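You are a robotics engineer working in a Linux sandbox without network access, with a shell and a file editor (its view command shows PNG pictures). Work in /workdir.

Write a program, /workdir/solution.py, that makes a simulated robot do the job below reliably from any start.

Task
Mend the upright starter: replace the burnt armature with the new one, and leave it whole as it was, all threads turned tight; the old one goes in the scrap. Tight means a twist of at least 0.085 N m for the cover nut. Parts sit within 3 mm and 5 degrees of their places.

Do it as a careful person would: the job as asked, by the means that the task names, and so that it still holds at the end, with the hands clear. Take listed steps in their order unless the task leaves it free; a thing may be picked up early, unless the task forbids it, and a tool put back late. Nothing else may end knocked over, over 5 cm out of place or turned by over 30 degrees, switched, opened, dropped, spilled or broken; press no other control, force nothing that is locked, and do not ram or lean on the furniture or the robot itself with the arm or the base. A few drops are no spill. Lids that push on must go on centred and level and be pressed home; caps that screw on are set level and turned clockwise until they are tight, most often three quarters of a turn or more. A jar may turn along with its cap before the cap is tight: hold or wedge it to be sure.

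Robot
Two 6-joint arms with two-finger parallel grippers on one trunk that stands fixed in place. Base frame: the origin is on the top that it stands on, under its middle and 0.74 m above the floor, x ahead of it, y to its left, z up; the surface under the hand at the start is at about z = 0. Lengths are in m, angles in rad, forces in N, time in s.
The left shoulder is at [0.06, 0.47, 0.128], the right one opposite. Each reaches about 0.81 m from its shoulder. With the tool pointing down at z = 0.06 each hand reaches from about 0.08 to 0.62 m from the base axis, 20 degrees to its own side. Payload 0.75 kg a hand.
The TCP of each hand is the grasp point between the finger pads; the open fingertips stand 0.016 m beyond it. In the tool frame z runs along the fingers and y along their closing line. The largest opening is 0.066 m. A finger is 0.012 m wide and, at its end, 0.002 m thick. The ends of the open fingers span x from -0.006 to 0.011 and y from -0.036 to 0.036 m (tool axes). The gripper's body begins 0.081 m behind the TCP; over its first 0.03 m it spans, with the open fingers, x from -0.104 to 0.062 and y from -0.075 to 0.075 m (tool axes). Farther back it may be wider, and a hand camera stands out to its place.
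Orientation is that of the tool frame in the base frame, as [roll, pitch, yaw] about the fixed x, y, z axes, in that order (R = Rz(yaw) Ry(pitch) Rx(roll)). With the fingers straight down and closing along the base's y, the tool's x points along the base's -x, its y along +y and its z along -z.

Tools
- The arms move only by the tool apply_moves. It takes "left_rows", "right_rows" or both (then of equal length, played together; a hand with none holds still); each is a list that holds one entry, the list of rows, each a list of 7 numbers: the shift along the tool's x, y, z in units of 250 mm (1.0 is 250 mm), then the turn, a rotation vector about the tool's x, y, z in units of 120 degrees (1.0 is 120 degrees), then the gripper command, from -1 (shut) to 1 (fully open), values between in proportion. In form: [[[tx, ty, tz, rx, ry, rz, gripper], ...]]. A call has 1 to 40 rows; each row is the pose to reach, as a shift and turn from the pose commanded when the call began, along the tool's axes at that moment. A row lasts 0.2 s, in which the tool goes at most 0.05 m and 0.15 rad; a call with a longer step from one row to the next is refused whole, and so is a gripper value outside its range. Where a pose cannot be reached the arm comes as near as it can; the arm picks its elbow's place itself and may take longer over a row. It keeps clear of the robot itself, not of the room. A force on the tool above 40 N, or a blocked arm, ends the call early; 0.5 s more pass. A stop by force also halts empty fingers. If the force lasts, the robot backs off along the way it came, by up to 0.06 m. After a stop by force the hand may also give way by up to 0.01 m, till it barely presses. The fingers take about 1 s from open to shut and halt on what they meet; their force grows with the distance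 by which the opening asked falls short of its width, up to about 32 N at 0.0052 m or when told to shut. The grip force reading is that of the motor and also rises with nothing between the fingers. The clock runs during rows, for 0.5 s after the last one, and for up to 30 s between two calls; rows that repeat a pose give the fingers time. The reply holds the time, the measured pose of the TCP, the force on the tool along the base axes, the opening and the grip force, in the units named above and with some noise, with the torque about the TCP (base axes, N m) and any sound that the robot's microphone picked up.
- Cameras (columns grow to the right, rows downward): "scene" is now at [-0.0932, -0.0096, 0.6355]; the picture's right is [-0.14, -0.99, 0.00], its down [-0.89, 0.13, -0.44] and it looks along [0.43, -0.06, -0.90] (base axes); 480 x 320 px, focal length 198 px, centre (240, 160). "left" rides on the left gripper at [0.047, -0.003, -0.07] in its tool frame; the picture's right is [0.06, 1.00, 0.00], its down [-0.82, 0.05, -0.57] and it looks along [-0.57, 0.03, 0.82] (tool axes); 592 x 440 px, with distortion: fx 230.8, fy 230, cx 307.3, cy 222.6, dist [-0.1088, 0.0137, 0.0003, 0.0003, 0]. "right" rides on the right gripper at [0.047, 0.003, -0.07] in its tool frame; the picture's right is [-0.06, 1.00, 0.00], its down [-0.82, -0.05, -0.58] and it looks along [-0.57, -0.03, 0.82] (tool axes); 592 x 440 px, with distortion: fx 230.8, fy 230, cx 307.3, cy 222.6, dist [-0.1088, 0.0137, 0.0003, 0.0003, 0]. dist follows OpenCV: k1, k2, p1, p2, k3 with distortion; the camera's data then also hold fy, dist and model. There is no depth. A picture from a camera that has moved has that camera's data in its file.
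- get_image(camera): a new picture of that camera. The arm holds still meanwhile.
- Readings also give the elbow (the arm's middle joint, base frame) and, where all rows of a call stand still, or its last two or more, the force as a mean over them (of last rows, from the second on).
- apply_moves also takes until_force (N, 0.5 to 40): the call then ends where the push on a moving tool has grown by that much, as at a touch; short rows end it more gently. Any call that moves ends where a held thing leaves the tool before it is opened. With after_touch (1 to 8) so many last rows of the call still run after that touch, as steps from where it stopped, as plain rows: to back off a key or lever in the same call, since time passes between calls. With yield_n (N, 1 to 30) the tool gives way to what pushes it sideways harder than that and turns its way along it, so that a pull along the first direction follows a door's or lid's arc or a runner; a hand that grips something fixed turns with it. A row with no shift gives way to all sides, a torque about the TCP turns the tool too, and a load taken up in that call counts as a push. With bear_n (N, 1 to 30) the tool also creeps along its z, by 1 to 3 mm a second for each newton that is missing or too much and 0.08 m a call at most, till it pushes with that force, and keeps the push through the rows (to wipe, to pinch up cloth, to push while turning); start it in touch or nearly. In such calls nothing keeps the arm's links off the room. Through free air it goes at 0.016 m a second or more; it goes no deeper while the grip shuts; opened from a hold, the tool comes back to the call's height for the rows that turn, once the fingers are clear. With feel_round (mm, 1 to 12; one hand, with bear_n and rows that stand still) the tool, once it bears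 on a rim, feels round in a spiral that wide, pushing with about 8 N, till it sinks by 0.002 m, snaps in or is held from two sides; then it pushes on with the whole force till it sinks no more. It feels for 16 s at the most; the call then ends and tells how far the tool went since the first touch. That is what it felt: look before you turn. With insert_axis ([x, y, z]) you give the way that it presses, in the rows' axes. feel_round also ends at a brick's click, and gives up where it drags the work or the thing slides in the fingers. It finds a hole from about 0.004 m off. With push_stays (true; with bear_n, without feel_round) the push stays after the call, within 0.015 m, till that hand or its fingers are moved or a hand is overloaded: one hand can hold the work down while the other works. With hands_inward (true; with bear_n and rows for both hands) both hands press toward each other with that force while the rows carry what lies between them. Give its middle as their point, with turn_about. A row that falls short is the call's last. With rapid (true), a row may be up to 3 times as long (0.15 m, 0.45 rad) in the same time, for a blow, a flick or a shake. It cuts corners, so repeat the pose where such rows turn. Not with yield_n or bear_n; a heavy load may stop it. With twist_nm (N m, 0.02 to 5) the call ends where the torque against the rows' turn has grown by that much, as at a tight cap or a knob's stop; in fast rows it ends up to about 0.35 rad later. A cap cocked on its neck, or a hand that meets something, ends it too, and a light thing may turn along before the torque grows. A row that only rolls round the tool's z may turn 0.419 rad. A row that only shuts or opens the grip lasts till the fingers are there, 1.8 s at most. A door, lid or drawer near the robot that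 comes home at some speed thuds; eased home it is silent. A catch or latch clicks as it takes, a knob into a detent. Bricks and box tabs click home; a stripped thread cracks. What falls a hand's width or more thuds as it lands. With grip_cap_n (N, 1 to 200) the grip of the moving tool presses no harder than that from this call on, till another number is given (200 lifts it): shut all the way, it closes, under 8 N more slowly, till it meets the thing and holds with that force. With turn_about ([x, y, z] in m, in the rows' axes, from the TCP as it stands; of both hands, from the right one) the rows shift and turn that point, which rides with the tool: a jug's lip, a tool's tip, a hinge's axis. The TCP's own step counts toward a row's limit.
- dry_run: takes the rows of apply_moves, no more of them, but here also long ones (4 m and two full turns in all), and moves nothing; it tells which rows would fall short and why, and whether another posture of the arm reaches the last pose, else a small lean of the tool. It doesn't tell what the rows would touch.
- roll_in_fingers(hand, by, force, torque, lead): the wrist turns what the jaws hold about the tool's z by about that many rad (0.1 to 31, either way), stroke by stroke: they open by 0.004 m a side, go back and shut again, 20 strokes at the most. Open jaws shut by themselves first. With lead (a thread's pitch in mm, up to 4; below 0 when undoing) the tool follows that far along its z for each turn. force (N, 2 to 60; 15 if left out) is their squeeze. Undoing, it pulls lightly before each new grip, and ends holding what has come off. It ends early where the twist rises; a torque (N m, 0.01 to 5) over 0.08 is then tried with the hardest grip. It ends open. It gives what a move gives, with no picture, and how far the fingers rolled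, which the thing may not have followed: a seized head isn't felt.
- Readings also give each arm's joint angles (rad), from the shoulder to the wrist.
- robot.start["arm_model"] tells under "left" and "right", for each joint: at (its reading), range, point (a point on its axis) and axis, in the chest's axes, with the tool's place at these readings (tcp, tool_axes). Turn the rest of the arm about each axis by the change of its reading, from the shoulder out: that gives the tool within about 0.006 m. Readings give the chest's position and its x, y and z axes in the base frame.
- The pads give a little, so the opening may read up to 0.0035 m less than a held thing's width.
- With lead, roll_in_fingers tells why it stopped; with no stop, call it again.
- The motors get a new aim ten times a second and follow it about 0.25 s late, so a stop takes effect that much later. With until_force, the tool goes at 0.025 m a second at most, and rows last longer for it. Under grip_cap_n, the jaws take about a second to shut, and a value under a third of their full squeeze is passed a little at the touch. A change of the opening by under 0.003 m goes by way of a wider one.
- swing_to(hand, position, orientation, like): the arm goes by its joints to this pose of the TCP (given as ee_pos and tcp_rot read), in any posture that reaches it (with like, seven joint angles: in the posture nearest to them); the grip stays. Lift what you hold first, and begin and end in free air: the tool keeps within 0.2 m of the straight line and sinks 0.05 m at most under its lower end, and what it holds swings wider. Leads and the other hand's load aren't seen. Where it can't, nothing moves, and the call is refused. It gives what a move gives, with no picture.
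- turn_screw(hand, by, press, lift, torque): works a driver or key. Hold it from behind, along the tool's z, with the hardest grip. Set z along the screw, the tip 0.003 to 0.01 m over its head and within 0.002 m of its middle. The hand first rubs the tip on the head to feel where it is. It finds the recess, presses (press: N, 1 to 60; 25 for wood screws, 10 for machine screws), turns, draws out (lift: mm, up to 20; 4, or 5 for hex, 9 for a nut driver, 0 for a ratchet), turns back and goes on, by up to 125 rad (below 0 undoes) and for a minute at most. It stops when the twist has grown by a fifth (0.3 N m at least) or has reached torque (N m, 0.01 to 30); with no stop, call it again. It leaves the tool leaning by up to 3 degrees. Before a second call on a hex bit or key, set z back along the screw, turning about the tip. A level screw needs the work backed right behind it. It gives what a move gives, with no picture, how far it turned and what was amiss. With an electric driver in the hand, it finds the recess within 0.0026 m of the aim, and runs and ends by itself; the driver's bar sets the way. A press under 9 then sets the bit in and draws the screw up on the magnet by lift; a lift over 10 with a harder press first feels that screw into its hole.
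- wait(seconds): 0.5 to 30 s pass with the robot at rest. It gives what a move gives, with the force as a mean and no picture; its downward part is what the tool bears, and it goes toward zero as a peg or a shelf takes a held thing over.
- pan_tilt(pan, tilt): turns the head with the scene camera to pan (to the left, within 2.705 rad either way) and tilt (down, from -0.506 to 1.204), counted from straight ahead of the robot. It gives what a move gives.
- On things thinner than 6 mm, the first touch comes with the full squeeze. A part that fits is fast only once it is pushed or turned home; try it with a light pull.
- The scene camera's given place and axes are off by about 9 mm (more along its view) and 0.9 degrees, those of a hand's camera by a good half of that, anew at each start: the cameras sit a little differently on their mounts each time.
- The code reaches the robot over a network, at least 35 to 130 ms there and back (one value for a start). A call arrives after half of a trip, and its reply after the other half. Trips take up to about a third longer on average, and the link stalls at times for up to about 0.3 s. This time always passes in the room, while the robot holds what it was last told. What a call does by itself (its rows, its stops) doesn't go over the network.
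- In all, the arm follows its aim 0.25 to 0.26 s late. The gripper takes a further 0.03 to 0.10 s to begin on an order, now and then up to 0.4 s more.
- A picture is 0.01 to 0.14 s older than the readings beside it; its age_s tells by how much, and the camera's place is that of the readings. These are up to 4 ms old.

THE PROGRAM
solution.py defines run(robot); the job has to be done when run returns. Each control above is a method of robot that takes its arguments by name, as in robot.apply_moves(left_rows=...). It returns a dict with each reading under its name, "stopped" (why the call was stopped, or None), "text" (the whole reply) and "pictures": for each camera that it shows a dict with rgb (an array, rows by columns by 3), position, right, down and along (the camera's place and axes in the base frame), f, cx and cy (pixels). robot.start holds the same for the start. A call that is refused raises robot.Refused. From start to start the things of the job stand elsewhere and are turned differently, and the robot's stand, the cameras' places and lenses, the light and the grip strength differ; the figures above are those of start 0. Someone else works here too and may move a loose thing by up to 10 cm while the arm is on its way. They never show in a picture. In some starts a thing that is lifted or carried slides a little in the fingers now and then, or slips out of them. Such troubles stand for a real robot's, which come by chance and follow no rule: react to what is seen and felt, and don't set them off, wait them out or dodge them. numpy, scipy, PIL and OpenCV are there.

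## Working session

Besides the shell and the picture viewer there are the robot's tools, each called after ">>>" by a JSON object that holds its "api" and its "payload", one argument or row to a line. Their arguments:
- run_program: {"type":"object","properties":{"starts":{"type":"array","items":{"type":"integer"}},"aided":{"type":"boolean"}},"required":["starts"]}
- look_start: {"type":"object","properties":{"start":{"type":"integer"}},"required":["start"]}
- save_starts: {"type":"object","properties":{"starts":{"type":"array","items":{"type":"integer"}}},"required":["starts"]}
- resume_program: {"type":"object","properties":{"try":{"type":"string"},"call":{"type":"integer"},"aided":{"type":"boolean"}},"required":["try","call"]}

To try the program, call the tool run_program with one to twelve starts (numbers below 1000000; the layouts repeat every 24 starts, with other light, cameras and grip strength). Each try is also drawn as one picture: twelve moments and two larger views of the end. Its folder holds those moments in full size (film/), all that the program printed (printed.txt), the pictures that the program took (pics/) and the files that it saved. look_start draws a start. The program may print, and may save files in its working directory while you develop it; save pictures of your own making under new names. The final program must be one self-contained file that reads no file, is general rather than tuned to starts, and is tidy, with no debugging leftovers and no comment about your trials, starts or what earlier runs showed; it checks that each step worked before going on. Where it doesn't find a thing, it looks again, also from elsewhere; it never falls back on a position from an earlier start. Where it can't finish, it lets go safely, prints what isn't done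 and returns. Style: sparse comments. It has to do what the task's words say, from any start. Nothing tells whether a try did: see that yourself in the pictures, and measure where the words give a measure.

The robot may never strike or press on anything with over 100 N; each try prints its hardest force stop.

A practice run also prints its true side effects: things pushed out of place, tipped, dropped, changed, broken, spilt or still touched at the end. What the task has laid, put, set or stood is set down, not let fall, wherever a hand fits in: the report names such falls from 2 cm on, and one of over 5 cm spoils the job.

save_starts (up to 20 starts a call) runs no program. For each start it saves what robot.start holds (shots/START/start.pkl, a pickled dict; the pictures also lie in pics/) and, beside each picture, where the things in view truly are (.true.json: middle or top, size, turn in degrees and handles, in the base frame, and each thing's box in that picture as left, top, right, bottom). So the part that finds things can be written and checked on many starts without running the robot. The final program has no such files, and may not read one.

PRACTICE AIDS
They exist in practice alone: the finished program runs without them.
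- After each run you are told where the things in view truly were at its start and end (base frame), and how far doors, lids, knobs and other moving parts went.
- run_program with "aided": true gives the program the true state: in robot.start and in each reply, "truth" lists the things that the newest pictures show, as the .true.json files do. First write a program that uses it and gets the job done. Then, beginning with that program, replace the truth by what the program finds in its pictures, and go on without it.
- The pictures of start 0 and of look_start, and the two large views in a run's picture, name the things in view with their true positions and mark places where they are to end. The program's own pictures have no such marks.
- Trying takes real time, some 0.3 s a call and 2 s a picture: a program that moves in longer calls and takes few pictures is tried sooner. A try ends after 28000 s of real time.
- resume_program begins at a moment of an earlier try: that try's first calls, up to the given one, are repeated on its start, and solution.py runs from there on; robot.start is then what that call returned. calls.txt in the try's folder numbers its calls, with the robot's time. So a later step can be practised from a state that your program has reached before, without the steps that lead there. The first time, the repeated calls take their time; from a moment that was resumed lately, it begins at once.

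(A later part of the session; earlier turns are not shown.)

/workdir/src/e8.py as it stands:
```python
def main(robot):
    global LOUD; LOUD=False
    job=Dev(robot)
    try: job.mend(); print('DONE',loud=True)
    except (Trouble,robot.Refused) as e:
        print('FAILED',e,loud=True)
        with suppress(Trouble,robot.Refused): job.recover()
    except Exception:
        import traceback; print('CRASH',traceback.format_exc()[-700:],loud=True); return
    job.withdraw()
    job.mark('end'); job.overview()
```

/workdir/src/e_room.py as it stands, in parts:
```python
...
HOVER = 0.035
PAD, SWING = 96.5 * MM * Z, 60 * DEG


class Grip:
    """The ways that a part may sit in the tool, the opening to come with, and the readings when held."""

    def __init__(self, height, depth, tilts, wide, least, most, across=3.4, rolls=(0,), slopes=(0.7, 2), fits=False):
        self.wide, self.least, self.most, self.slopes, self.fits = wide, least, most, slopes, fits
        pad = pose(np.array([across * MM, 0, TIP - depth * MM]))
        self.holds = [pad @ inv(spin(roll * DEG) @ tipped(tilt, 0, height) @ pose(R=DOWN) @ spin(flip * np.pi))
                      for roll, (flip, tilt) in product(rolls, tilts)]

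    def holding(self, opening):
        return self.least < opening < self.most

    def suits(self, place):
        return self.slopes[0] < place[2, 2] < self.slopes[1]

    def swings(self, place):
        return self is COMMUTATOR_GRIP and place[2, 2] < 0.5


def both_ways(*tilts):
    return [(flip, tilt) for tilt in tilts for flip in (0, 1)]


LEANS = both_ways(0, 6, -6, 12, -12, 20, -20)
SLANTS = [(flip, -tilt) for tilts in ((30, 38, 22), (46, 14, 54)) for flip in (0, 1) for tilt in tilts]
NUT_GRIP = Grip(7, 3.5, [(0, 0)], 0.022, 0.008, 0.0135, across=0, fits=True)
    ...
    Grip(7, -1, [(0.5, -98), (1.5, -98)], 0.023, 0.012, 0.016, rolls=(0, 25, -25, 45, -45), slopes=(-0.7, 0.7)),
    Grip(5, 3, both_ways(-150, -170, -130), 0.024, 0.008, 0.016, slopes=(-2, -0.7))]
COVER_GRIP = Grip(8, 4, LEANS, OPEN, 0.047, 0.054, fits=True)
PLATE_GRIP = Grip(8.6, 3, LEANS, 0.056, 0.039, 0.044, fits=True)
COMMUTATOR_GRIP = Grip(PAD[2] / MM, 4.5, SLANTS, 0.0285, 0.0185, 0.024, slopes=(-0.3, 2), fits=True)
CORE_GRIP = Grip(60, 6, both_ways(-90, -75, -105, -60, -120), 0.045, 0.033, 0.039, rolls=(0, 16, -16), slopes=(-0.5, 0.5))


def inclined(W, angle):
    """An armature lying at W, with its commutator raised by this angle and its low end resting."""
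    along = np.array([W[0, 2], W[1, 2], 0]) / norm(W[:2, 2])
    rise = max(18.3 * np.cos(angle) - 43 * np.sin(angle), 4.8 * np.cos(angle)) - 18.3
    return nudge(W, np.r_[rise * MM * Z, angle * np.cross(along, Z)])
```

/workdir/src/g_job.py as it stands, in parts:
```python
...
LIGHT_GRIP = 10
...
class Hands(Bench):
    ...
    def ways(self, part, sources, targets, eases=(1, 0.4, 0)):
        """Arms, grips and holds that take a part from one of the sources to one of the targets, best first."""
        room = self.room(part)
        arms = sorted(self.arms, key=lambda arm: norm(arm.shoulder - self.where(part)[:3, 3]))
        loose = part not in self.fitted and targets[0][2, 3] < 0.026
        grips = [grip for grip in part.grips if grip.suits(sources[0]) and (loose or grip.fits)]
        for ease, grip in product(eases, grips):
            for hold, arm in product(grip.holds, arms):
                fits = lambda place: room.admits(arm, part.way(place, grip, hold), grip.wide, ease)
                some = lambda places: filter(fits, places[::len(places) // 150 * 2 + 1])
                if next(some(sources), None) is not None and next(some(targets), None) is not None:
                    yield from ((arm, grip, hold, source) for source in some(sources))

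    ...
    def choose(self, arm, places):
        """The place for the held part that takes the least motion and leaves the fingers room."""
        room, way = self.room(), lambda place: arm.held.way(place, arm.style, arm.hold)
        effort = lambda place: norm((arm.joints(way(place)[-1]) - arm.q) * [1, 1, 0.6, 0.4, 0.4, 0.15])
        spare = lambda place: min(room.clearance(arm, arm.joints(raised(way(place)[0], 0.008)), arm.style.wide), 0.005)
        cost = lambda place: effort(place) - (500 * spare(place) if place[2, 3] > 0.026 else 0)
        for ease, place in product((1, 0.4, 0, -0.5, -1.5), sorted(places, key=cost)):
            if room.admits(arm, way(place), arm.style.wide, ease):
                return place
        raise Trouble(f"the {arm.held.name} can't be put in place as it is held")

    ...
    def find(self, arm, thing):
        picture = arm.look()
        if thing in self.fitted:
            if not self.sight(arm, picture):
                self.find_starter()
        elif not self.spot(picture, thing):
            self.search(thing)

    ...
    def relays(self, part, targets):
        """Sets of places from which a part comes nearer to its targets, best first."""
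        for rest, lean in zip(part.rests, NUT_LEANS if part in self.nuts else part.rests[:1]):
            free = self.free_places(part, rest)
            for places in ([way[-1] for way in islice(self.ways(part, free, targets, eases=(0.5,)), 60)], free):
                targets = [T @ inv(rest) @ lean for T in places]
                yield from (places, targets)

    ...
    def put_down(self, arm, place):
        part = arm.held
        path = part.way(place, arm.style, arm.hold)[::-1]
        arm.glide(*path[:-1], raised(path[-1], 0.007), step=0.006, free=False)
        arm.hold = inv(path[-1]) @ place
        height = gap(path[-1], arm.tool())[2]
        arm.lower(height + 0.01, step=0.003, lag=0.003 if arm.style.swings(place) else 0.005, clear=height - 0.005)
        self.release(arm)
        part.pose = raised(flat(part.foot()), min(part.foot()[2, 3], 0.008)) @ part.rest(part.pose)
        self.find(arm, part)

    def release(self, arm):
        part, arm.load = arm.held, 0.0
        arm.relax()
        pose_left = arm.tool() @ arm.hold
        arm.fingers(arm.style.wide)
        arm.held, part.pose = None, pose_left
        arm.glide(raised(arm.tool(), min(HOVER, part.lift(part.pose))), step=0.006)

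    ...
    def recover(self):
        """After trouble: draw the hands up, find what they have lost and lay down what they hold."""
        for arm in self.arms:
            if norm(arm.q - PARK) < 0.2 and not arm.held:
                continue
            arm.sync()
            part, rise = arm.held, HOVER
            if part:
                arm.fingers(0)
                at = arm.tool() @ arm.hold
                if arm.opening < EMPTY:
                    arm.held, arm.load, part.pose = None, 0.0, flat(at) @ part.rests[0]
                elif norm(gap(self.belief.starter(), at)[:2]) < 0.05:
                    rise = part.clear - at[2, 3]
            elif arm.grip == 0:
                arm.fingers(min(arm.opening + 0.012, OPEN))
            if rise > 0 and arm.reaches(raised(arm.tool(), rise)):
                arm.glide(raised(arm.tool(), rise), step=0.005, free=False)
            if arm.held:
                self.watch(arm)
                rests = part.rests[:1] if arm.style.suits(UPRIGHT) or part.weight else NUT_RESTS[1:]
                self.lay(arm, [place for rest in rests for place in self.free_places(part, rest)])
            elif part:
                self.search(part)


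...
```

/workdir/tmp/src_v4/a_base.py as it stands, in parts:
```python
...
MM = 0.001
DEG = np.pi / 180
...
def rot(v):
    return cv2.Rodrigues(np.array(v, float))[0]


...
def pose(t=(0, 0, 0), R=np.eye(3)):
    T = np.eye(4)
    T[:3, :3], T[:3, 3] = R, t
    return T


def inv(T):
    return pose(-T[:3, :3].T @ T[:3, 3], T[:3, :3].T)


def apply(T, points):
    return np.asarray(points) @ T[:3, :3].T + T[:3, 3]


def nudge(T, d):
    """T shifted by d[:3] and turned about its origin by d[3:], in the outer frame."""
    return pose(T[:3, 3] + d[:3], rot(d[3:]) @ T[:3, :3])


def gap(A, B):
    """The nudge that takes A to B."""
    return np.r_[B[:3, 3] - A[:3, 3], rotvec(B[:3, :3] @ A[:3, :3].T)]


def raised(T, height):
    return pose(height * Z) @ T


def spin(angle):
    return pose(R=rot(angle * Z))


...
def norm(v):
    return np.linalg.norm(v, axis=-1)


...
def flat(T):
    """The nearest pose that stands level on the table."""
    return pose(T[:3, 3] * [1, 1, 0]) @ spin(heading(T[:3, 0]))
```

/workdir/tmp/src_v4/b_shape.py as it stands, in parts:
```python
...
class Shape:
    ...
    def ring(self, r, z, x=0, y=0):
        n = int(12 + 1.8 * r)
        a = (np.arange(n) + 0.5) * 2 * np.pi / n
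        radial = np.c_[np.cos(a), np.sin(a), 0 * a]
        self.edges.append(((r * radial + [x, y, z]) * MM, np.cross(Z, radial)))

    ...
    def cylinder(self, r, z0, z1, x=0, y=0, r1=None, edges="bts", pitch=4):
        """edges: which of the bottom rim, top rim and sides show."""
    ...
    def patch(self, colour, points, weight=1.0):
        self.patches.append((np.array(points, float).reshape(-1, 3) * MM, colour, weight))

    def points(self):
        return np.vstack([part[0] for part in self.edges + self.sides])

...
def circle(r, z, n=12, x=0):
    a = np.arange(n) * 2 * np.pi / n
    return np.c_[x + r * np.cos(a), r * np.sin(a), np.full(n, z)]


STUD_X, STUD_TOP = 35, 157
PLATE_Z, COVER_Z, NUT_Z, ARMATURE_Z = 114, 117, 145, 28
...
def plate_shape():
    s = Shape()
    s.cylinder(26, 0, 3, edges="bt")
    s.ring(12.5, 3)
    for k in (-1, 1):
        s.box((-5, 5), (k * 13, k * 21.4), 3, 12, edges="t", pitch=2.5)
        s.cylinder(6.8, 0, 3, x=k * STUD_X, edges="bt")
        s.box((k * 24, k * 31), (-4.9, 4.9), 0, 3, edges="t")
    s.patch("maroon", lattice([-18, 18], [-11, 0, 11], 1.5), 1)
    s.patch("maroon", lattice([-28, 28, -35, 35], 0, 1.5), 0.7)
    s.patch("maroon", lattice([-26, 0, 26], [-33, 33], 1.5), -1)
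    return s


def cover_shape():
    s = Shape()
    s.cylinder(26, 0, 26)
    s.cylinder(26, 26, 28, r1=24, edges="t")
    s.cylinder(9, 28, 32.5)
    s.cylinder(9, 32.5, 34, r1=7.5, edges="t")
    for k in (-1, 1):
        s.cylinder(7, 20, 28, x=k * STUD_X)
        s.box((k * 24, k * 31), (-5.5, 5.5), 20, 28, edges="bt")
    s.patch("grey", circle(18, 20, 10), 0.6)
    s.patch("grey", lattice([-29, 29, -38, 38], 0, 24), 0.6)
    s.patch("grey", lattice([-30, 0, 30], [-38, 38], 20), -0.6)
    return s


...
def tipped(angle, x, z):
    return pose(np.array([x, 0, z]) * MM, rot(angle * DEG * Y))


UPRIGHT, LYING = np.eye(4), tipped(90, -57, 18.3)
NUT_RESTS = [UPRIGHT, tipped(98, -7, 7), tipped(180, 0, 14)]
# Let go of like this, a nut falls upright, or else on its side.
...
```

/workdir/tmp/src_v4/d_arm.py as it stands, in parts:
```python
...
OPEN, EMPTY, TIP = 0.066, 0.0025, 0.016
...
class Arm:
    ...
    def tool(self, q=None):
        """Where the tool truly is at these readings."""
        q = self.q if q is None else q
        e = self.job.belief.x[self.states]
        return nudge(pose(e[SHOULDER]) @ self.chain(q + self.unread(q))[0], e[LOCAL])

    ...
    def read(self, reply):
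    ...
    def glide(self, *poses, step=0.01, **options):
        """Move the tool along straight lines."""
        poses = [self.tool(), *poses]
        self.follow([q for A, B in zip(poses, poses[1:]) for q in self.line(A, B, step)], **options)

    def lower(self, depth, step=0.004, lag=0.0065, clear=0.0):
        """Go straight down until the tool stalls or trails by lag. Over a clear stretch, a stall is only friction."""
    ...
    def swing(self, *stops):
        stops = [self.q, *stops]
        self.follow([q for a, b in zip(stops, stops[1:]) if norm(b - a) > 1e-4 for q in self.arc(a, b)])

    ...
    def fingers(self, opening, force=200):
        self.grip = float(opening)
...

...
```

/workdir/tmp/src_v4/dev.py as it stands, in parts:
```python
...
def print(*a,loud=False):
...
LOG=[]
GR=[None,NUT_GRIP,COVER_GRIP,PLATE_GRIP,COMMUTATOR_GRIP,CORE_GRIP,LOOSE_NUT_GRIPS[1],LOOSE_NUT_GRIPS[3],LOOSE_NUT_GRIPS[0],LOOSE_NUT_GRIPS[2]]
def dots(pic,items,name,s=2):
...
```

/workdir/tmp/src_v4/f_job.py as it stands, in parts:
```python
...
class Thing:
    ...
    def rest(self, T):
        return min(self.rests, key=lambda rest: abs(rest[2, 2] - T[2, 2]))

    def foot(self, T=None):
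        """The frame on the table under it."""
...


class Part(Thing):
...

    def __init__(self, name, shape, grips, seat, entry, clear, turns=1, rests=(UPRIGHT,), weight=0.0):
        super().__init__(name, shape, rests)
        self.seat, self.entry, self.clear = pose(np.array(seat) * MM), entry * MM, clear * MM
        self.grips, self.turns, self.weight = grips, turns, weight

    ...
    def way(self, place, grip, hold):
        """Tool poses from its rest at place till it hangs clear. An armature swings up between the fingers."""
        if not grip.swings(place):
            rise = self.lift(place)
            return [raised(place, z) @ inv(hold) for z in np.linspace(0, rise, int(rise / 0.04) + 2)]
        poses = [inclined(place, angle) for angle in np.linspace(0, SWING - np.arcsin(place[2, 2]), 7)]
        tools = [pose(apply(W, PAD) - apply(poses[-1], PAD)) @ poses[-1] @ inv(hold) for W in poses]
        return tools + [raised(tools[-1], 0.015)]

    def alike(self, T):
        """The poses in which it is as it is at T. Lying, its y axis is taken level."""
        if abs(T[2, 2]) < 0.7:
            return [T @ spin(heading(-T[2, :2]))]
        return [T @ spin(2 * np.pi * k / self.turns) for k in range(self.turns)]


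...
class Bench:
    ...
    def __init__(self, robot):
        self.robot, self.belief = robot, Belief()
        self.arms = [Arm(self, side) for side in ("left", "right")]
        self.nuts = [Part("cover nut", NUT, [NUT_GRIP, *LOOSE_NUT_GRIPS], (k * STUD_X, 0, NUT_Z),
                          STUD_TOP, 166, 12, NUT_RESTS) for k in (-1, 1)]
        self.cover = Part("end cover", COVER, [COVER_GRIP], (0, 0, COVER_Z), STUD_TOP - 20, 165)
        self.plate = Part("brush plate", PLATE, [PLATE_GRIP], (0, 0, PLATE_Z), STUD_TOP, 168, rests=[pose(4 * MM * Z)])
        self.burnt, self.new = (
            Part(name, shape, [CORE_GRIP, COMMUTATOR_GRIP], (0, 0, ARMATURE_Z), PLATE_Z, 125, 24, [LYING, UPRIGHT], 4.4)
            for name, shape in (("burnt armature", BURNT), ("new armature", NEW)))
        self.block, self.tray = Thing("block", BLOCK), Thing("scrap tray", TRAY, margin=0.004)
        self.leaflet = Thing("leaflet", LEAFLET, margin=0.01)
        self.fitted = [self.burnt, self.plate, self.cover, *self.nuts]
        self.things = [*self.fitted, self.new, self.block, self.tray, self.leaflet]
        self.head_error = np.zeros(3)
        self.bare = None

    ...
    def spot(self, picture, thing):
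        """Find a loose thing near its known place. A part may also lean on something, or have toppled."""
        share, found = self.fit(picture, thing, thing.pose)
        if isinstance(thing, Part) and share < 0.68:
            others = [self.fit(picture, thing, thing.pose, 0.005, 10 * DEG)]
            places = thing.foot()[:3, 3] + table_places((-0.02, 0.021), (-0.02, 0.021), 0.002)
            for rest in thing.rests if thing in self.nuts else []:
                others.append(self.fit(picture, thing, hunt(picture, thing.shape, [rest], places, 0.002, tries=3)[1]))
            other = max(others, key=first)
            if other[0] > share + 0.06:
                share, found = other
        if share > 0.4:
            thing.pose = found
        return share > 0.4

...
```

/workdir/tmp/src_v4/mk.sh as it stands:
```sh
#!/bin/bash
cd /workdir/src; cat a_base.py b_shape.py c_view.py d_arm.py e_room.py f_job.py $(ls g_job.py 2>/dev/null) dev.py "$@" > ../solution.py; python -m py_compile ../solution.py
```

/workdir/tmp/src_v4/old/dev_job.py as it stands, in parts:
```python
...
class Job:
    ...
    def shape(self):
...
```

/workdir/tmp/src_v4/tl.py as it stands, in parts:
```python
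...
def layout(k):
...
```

View /workdir/tmp/a.png

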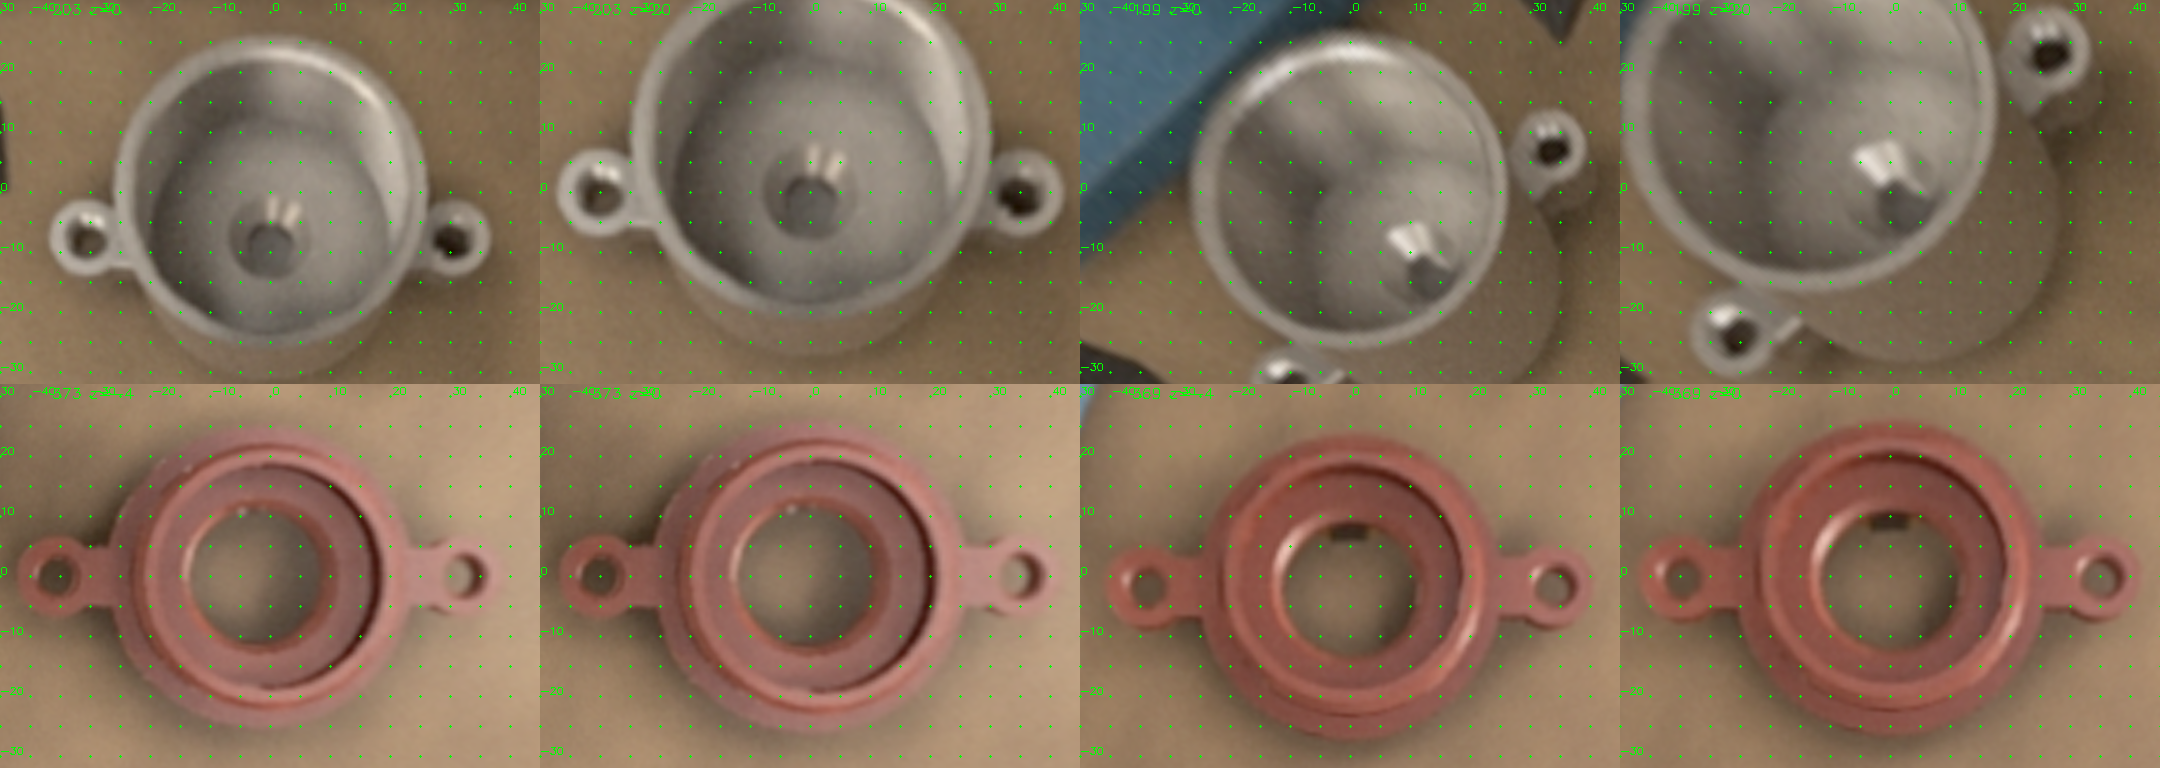

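```bash
cd /workdir/src; python - <<'EOF'
def sub(p,*pairs):
    s=open(p).read()
    for a,b in zip(pairs[::2],pairs[1::2]):
        assert s.count(a)==1,(p,a,s.count(a)); s=s.replace(a,b)
    open(p,'w').write(s)
open('ed.py','w').write('''def sub(p,*pairs):
    s=open(p).read()
    for a,b in zip(pairs[::2],pairs[1::2]):
        assert s.count(a)==1,(p,a,s.count(a)); s=s.replace(a,b)
    open(p,'w').write(s)
''')
sub('b_shape.py',
'''    s.ring(12.5, 3)
''','''    for r, z in ((12.5, 3), (14, 0), (19, -4), (22, -4)):
        s.ring(r, z)
''',
'''    s.cylinder(26, 0, 26)
''','''    s.ring(22.8, 0)
    s.cylinder(26, 0, 26)
''',
'''    s.patch("grey", circle(18, 20, 10), 0.6)
''','''    s.patch("grey", np.vstack([circle(18, 20, 10), circle(12, 0, 6)]), 0.6)
''',
'''NUT_RESTS = [UPRIGHT''','''PLATE_RESTS = [tipped(0, 0, 4), tipped(180, 0, 12)]
COVER_RESTS = [UPRIGHT, tipped(180, 0, 34), *(tipped(90, -17, 26) @ spin(roll * DEG) for roll in (90, 58, 122))]
NUT_RESTS = [UPRIGHT''')
sub('e_room.py',
'''PAD, SWING = 96.5 * MM * Z, 60 * DEG
''','',
'''    """The ways that a part may sit in the tool, the opening to come with, and the readings when held."""

    def __init__(self, height, depth, tilts, wide, least, most, across=3.4, rolls=(0,), slopes=(0.7, 2), fits=False):
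        self.wide, self.least, self.most, self.slopes, self.fits = wide, least, most, slopes, fits
''','''    """The ways that a part may sit in the tool, the opening to come with, and the readings when held.

    With swing, the part turns between the fingers through these angles from its rest, one end on the table.
    """

    def __init__(self, height, depth, tilts, wide, least, most, across=3.4, rolls=(0,), slopes=(0.7, 2), swing=(), fits=False):
        self.wide, self.least, self.most, self.slopes, self.fits = wide, least, most, slopes, fits
        self.point, self.swing = height * MM * Z, np.array(swing) * DEG
''',
'''        return self is COMMUTATOR_GRIP and place[2, 2] < 0.5
''','''        return place[2, 2] < 0.5 if self is COMMUTATOR_GRIP else self.rights(place)

    def rights(self, place):
        """Whether it sets an overturned part upright at this place."""
        return len(self.swing) > 0 and place[2, 2] > 0.7 and not self.suits(place)
''',
'''COVER_GRIP = Grip(8, 4, LEANS, OPEN, 0.047, 0.054, fits=True)
PLATE_GRIP = Grip(8.6, 3, LEANS, 0.056, 0.039, 0.044, fits=True)
COMMUTATOR_GRIP = Grip(PAD[2] / MM, 4.5, SLANTS, 0.0285, 0.0185, 0.024, slopes=(-0.3, 2), fits=True)
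''','''COVER_GRIPS = [
    Grip(8, 4, LEANS, OPEN, 0.047, 0.054, fits=True),
    Grip(8, 4, both_ways(130, -130, 124, -124, 136, -136), OPEN, 0.047, 0.054, slopes=OVERTURNED, swing=(28, 45, 62, 78)),
    Grip(8, 4, both_ways(180, 160, -160), OPEN, 0.047, 0.054, slopes=OVERTURNED),
    Grip(8, 4, both_ways(-80, -70, -90), OPEN, 0.047, 0.054, rolls=range(-160, 161, 20), slopes=(-0.7, 0.7), swing=[30])]
PLATE_GRIPS = [
    Grip(8.6, 3, LEANS, 0.056, 0.039, 0.044, fits=True),
    Grip(0, 4, both_ways(130, -130, 136, -136), 0.064, 0.047, 0.054, slopes=OVERTURNED, swing=(30, 48, 65, 82)),
    Grip(1.5, 4, both_ways(180, 160, -160), 0.064, 0.047, 0.054, slopes=OVERTURNED)]
COMMUTATOR_GRIP = Grip(96.5, 4.5, SLANTS, 0.0285, 0.0185, 0.024, slopes=(-0.3, 2), swing=range(0, 61, 10), fits=True)
''',
'''LEANS = both_ways(0, 6''','''OVERTURNED = (-2, -0.7)
LEANS = both_ways(0, 6''',
"0.008, 0.016, slopes=(-2, -0.7))]","0.008, 0.016, slopes=OVERTURNED)]")
s=open('e_room.py').read(); s=s[:s.index('\n\ndef inclined')]; open('e_room.py','w').write(s.rstrip('\n')+'\n\n\n')
sub('f_job.py',
"key=lambda rest: abs(rest[2, 2] - T[2, 2]))","key=lambda rest: norm((rest - T)[2, :3] * [0.1, 0.1, 1]))",
'''        """Tool poses from its rest at place till it hangs clear. An armature swings up between the fingers."""
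''','''        """Tool poses from its rest at place till it hangs clear."""
''',
'''        poses = [inclined(place, angle) for angle in np.linspace(0, SWING - np.arcsin(place[2, 2]), 7)]
        tools = [pose(apply(W, PAD) - apply(poses[-1], PAD)) @ poses[-1] @ inv(hold) for W in poses]
        return tools + [raised(tools[-1], 0.015)]
''','''        already = np.arcsin(place[2, 2]) if self.weight else 0
        poses = self.tilted(place, np.cross(Z, (place @ inv(hold))[:3, 2]), grip.swing * (1 - already / grip.swing[-1]))
        tools = [pose(apply(W, grip.point) - apply(poses[-1], grip.point)) @ poses[-1] @ inv(hold) for W in poses]
        return tools + [raised(tools[-1], 0.015)]

    def tilted(self, place, axis, angles):
        """Its poses when tipped about a level axis, with its far end staying on the table."""
        P, turns = self.shape.points() @ place[:3, :3].T, np.outer(angles, axis / norm(axis))
        Qs = [P @ rot(turn).T for turn in turns]
        end = Qs[-1][:, 2].argmin()
        return [nudge(place, np.r_[(P - Q)[end, :2], P[:, 2].min() - Q[:, 2].min(), turn]) for Q, turn in zip(Qs, turns)]

    def on_table(self, place):
        return self.foot(place)[2, 3] < 0.02
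''',
'''        """The poses in which it is as it is at T. Lying, its y axis is taken level."""
        if abs(T[2, 2]) < 0.7:''','''        """The poses in which it is as it is at T. If it is round and lies, its y axis is taken level."""
        if abs(T[2, 2]) < 0.7 and self.turns > 1:''',
'''COVER, [COVER_GRIP], (0, 0, COVER_Z), STUD_TOP - 20, 165)''','''COVER, COVER_GRIPS, (0, 0, COVER_Z), STUD_TOP - 20, 165, 1, COVER_RESTS)''',
'''[PLATE_GRIP], (0, 0, PLATE_Z), STUD_TOP, 168, rests=[pose(4 * MM * Z)])''','''PLATE_GRIPS, (0, 0, PLATE_Z), STUD_TOP, 168, 1, PLATE_RESTS)''',
"entry, clear, turns=1, rests=(UPRIGHT,), weight=0.0):","entry, clear, turns, rests, weight=0.0):",
"for rest in thing.rests if thing in self.nuts else []:","for rest in [] if thing.weight else thing.rests:")
sub('g_job.py',
"and targets[0][2, 3] < 0.026","and part.on_table(targets[0])",
"(500 * spare(place) if place[2, 3] > 0.026 else 0)","(0 if arm.held.on_table(place) else 500 * spare(place))",
"NUT_LEANS if part in self.nuts else part.rests[:1]):","NUT_LEANS if part in self.nuts else part.rests[:1 if part.weight else 2]):",
'''        part = arm.held
        path = part.way(place, arm.style, arm.hold)[::-1]
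        arm.glide(*path[:-1], raised(path[-1], 0.007), step=0.006, free=False)
        arm.hold = inv(path[-1]) @ place
        height = gap(path[-1], arm.tool())[2]
        arm.lower(height + 0.01, step=0.003, lag=0.003 if arm.style.swings(place) else 0.005, clear=height - 0.005)
        self.release(arm)
        part.pose = raised(flat(part.foot()), min(part.foot()[2, 3], 0.008)) @ part.rest(part.pose)
        self.find(arm, part)
''','''        part, grip = arm.held, arm.style
        path = part.way(place, grip, arm.hold)[::-1]
        if grip.rights(place):
            arm.glide(path[0], step=0.006)
            arm.fingers(0, LIGHT_GRIP)
            arm.glide(*path[1:], step=0.003, free=False)
            arm.fingers(grip.wide)
            arm.held, part.pose = None, place
            arm.glide(arm.tool() @ pose(-HOVER * Z), step=0.006)
        else:
            arm.glide(*path[:-1], raised(path[-1], 0.007), step=0.006, free=False)
            arm.hold = inv(path[-1]) @ place
            height = gap(path[-1], arm.tool())[2]
            arm.lower(height + 0.01, step=0.003, lag=0.003 if grip.swings(place) else 0.005, clear=height - 0.005)
            self.release(arm)
            part.pose = raised(flat(part.foot()), min(part.foot()[2, 3], 0.008)) @ part.rest(part.pose)
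        self.find(arm, part)
''',
'''                rests = part.rests[:1] if arm.style.suits(UPRIGHT) or part.weight else NUT_RESTS[1:]
''','''                rests = filter(arm.style.suits, part.rests[:1] if part.weight else part.rests)
''')
sub('dev.py',"GR=[None,NUT_GRIP,COVER_GRIP,PLATE_GRIP,","GR=[None,NUT_GRIP,COVER_GRIPS[0],PLATE_GRIPS[0],","LOOSE_NUT_GRIPS[2]]","LOOSE_NUT_GRIPS[2],*COVER_GRIPS[1:],*PLATE_GRIPS[1:]]; PAD=COMMUTATOR_GRIP.point")
EOF
./mk.sh e8.py; cat > t41.py <<'EOF'
from tl import *
import importlib.util,solution; solution.LOUD=False
from builtins import print
src=''.join(open('/workdir/tmp/src_v4/'+f).read() for f in ('a_base.py','b_shape.py','c_view.py','d_arm.py','e_room.py','f_job.py')); old={}; exec(src,old)
job=layout(3); P=job.new; op=old['Part']('a',old['NEW'],[],(0,0,28),114,125,24,[LYING,UPRIGHT],4.4)
for pl in (P.pose,P.pose@tipped(-4,0,0)):
  for h in (0,3,10):
    a=P.way(pl,COMMUTATOR_GRIP,COMMUTATOR_GRIP.holds[h]); b=op.way(pl,old['COMMUTATOR_GRIP'],COMMUTATOR_GRIP.holds[h])
    print(h,[ (gap(y,x)*1e3).round(1)[[0,1,2,4]].tolist() for x,y in zip(a,b)][::2])
for part in (job.cover,job.plate):
  for g in part.grips[1:]:
    if len(g.swing):
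        pl=pose((.3,0,0))@part.rests[0]; W=part.way(pl,g,g.holds[0])
        print(part.name,[((apply(T,[.0034,0,.012])-[.3,0,0])*1e3).round(1).tolist() for T in W],np.degrees(np.arccos(-W[0][2,2])))
EOF
python t41.py
```

```text
0 [[0.0, 0.0, 0.0, 0.0], [-0.3, -1.6, 0.6, 0.0], [-0.6, -2.9, 0.5, 0.0], [-0.8, -3.9, 0.5, 0.0]]
3 [[0.0, 0.0, 0.0, 0.0], [-0.3, -1.6, 0.6, 0.0], [-0.6, -2.9, 0.5, 0.0], [-0.8, -3.9, 0.5, 0.0]]
10 [[0.0, 0.0, 0.0, 0.0], [-0.3, -1.6, 0.6, 0.0], [-0.6, -2.9, 0.5, 0.0], [-0.8, -3.9, 0.5, 0.0]]
0 [[0.0, 0.0, -0.0, 0.0], [-0.3, -1.4, 3.5, 0.0], [-0.6, -2.7, 3.3, 0.0], [-0.8, -3.5, 3.2, 0.0]]
3 [[0.0, 0.0, -0.0, 0.0], [-0.3, -1.4, 3.5, 0.0], [-0.6, -2.7, 3.3, 0.0], [-0.8, -3.5, 3.2, 0.0]]
10 [[0.0, 0.0, -0.0, 0.0], [-0.3, -1.4, 3.5, 0.0], [-0.6, -2.7, 3.3, 0.0], [-0.8, -3.5, 3.2, 0.0]]
end cover [[0.7, 0.0, 19.3], [-3.8, 0.0, 24.0], [-11.7, 0.0, 31.4], [-21.5, 0.0, 38.5], [-21.5, 0.0, 53.5]] 52.000000000000014
end cover [[-7.0, -2.6, 19.9], [-7.0, -2.6, 34.9]] 50.0
brush plate [[-5.6, 0.0, 20.9], [-13.8, 0.0, 31.0], [-24.1, 0.0, 37.8], [-35.9, 0.0, 41.3], [-35.9, 0.0, 56.3]] 48.00000000000001
```

```bash
cd /workdir; ls; ls src; wc -l src/*.py | tail -70
```

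```text
__pycache__
pics
runs
shots
solution.py
src
start0
tmp
tools
a_base.py
b_shape.py
c_view.py
d_arm.py
dev.py
e10.py
e11.py
e7.py
e8.py
e9.py
e_room.py
ed.py
f_job.py
g_job.py
ids.py
inj.py
mk.sh
mkfinal.py
moved.py
old
p1.py
p2.py
st.py
state.py
t12.py
t13.py
t14.py
t15.py
t16.py
t17.py
t18.py
t19.py
t20.py
t21.py
t22.py
t23.py
t24.py
t25.py
t26.py
t27.py
t28.py
t29.py
t30.py
t31.py
t32.py
t33.py
t34.py
t35.py
t36.py
t37.py
t38.py
t39.py
t4.py
t40.py
t41.py
t7.py
t9.py
tl.py
util.py
   108 src/a_base.py
   260 src/b_shape.py
   224 src/c_view.py
   293 src/d_arm.py
    68 src/dev.py
    20 src/e10.py
    24 src/e11.py
    25 src/e7.py
    11 src/e8.py
    29 src/e9.py
   140 src/e_room.py
     5 src/ed.py
   238 src/f_job.py
   547 src/g_job.py
     1 src/ids.py
    32 src/inj.py
     7 src/mkfinal.py
    12 src/moved.py
     4 src/p1.py
     3 src/p2.py
     4 src/st.py
     1 src/state.py
    18 src/t12.py
    42 src/t13.py
    17 src/t14.py
     5 src/t15.py
     7 src/t16.py
    12 src/t17.py
     7 src/t18.py
     4 src/t19.py
     7 src/t20.py
     6 src/t21.py
    16 src/t22.py
    10 src/t23.py
    14 src/t24.py
    19 src/t25.py
    21 src/t26.py
    12 src/t27.py
    17 src/t28.py
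    16 src/t29.py
    13 src/t30.py
    14 src/t31.py
    34 src/t32.py
     4 src/t33.py
    24 src/t34.py
    12 src/t35.py
     6 src/t36.py
    20 src/t37.py
    38 src/t38.py
     9 src/t39.py
    22 src/t4.py
    11 src/t40.py
    14 src/t41.py
    17 src/t7.py
    29 src/t9.py
    32 src/tl.py
    25 src/util.py
  2630 total
```

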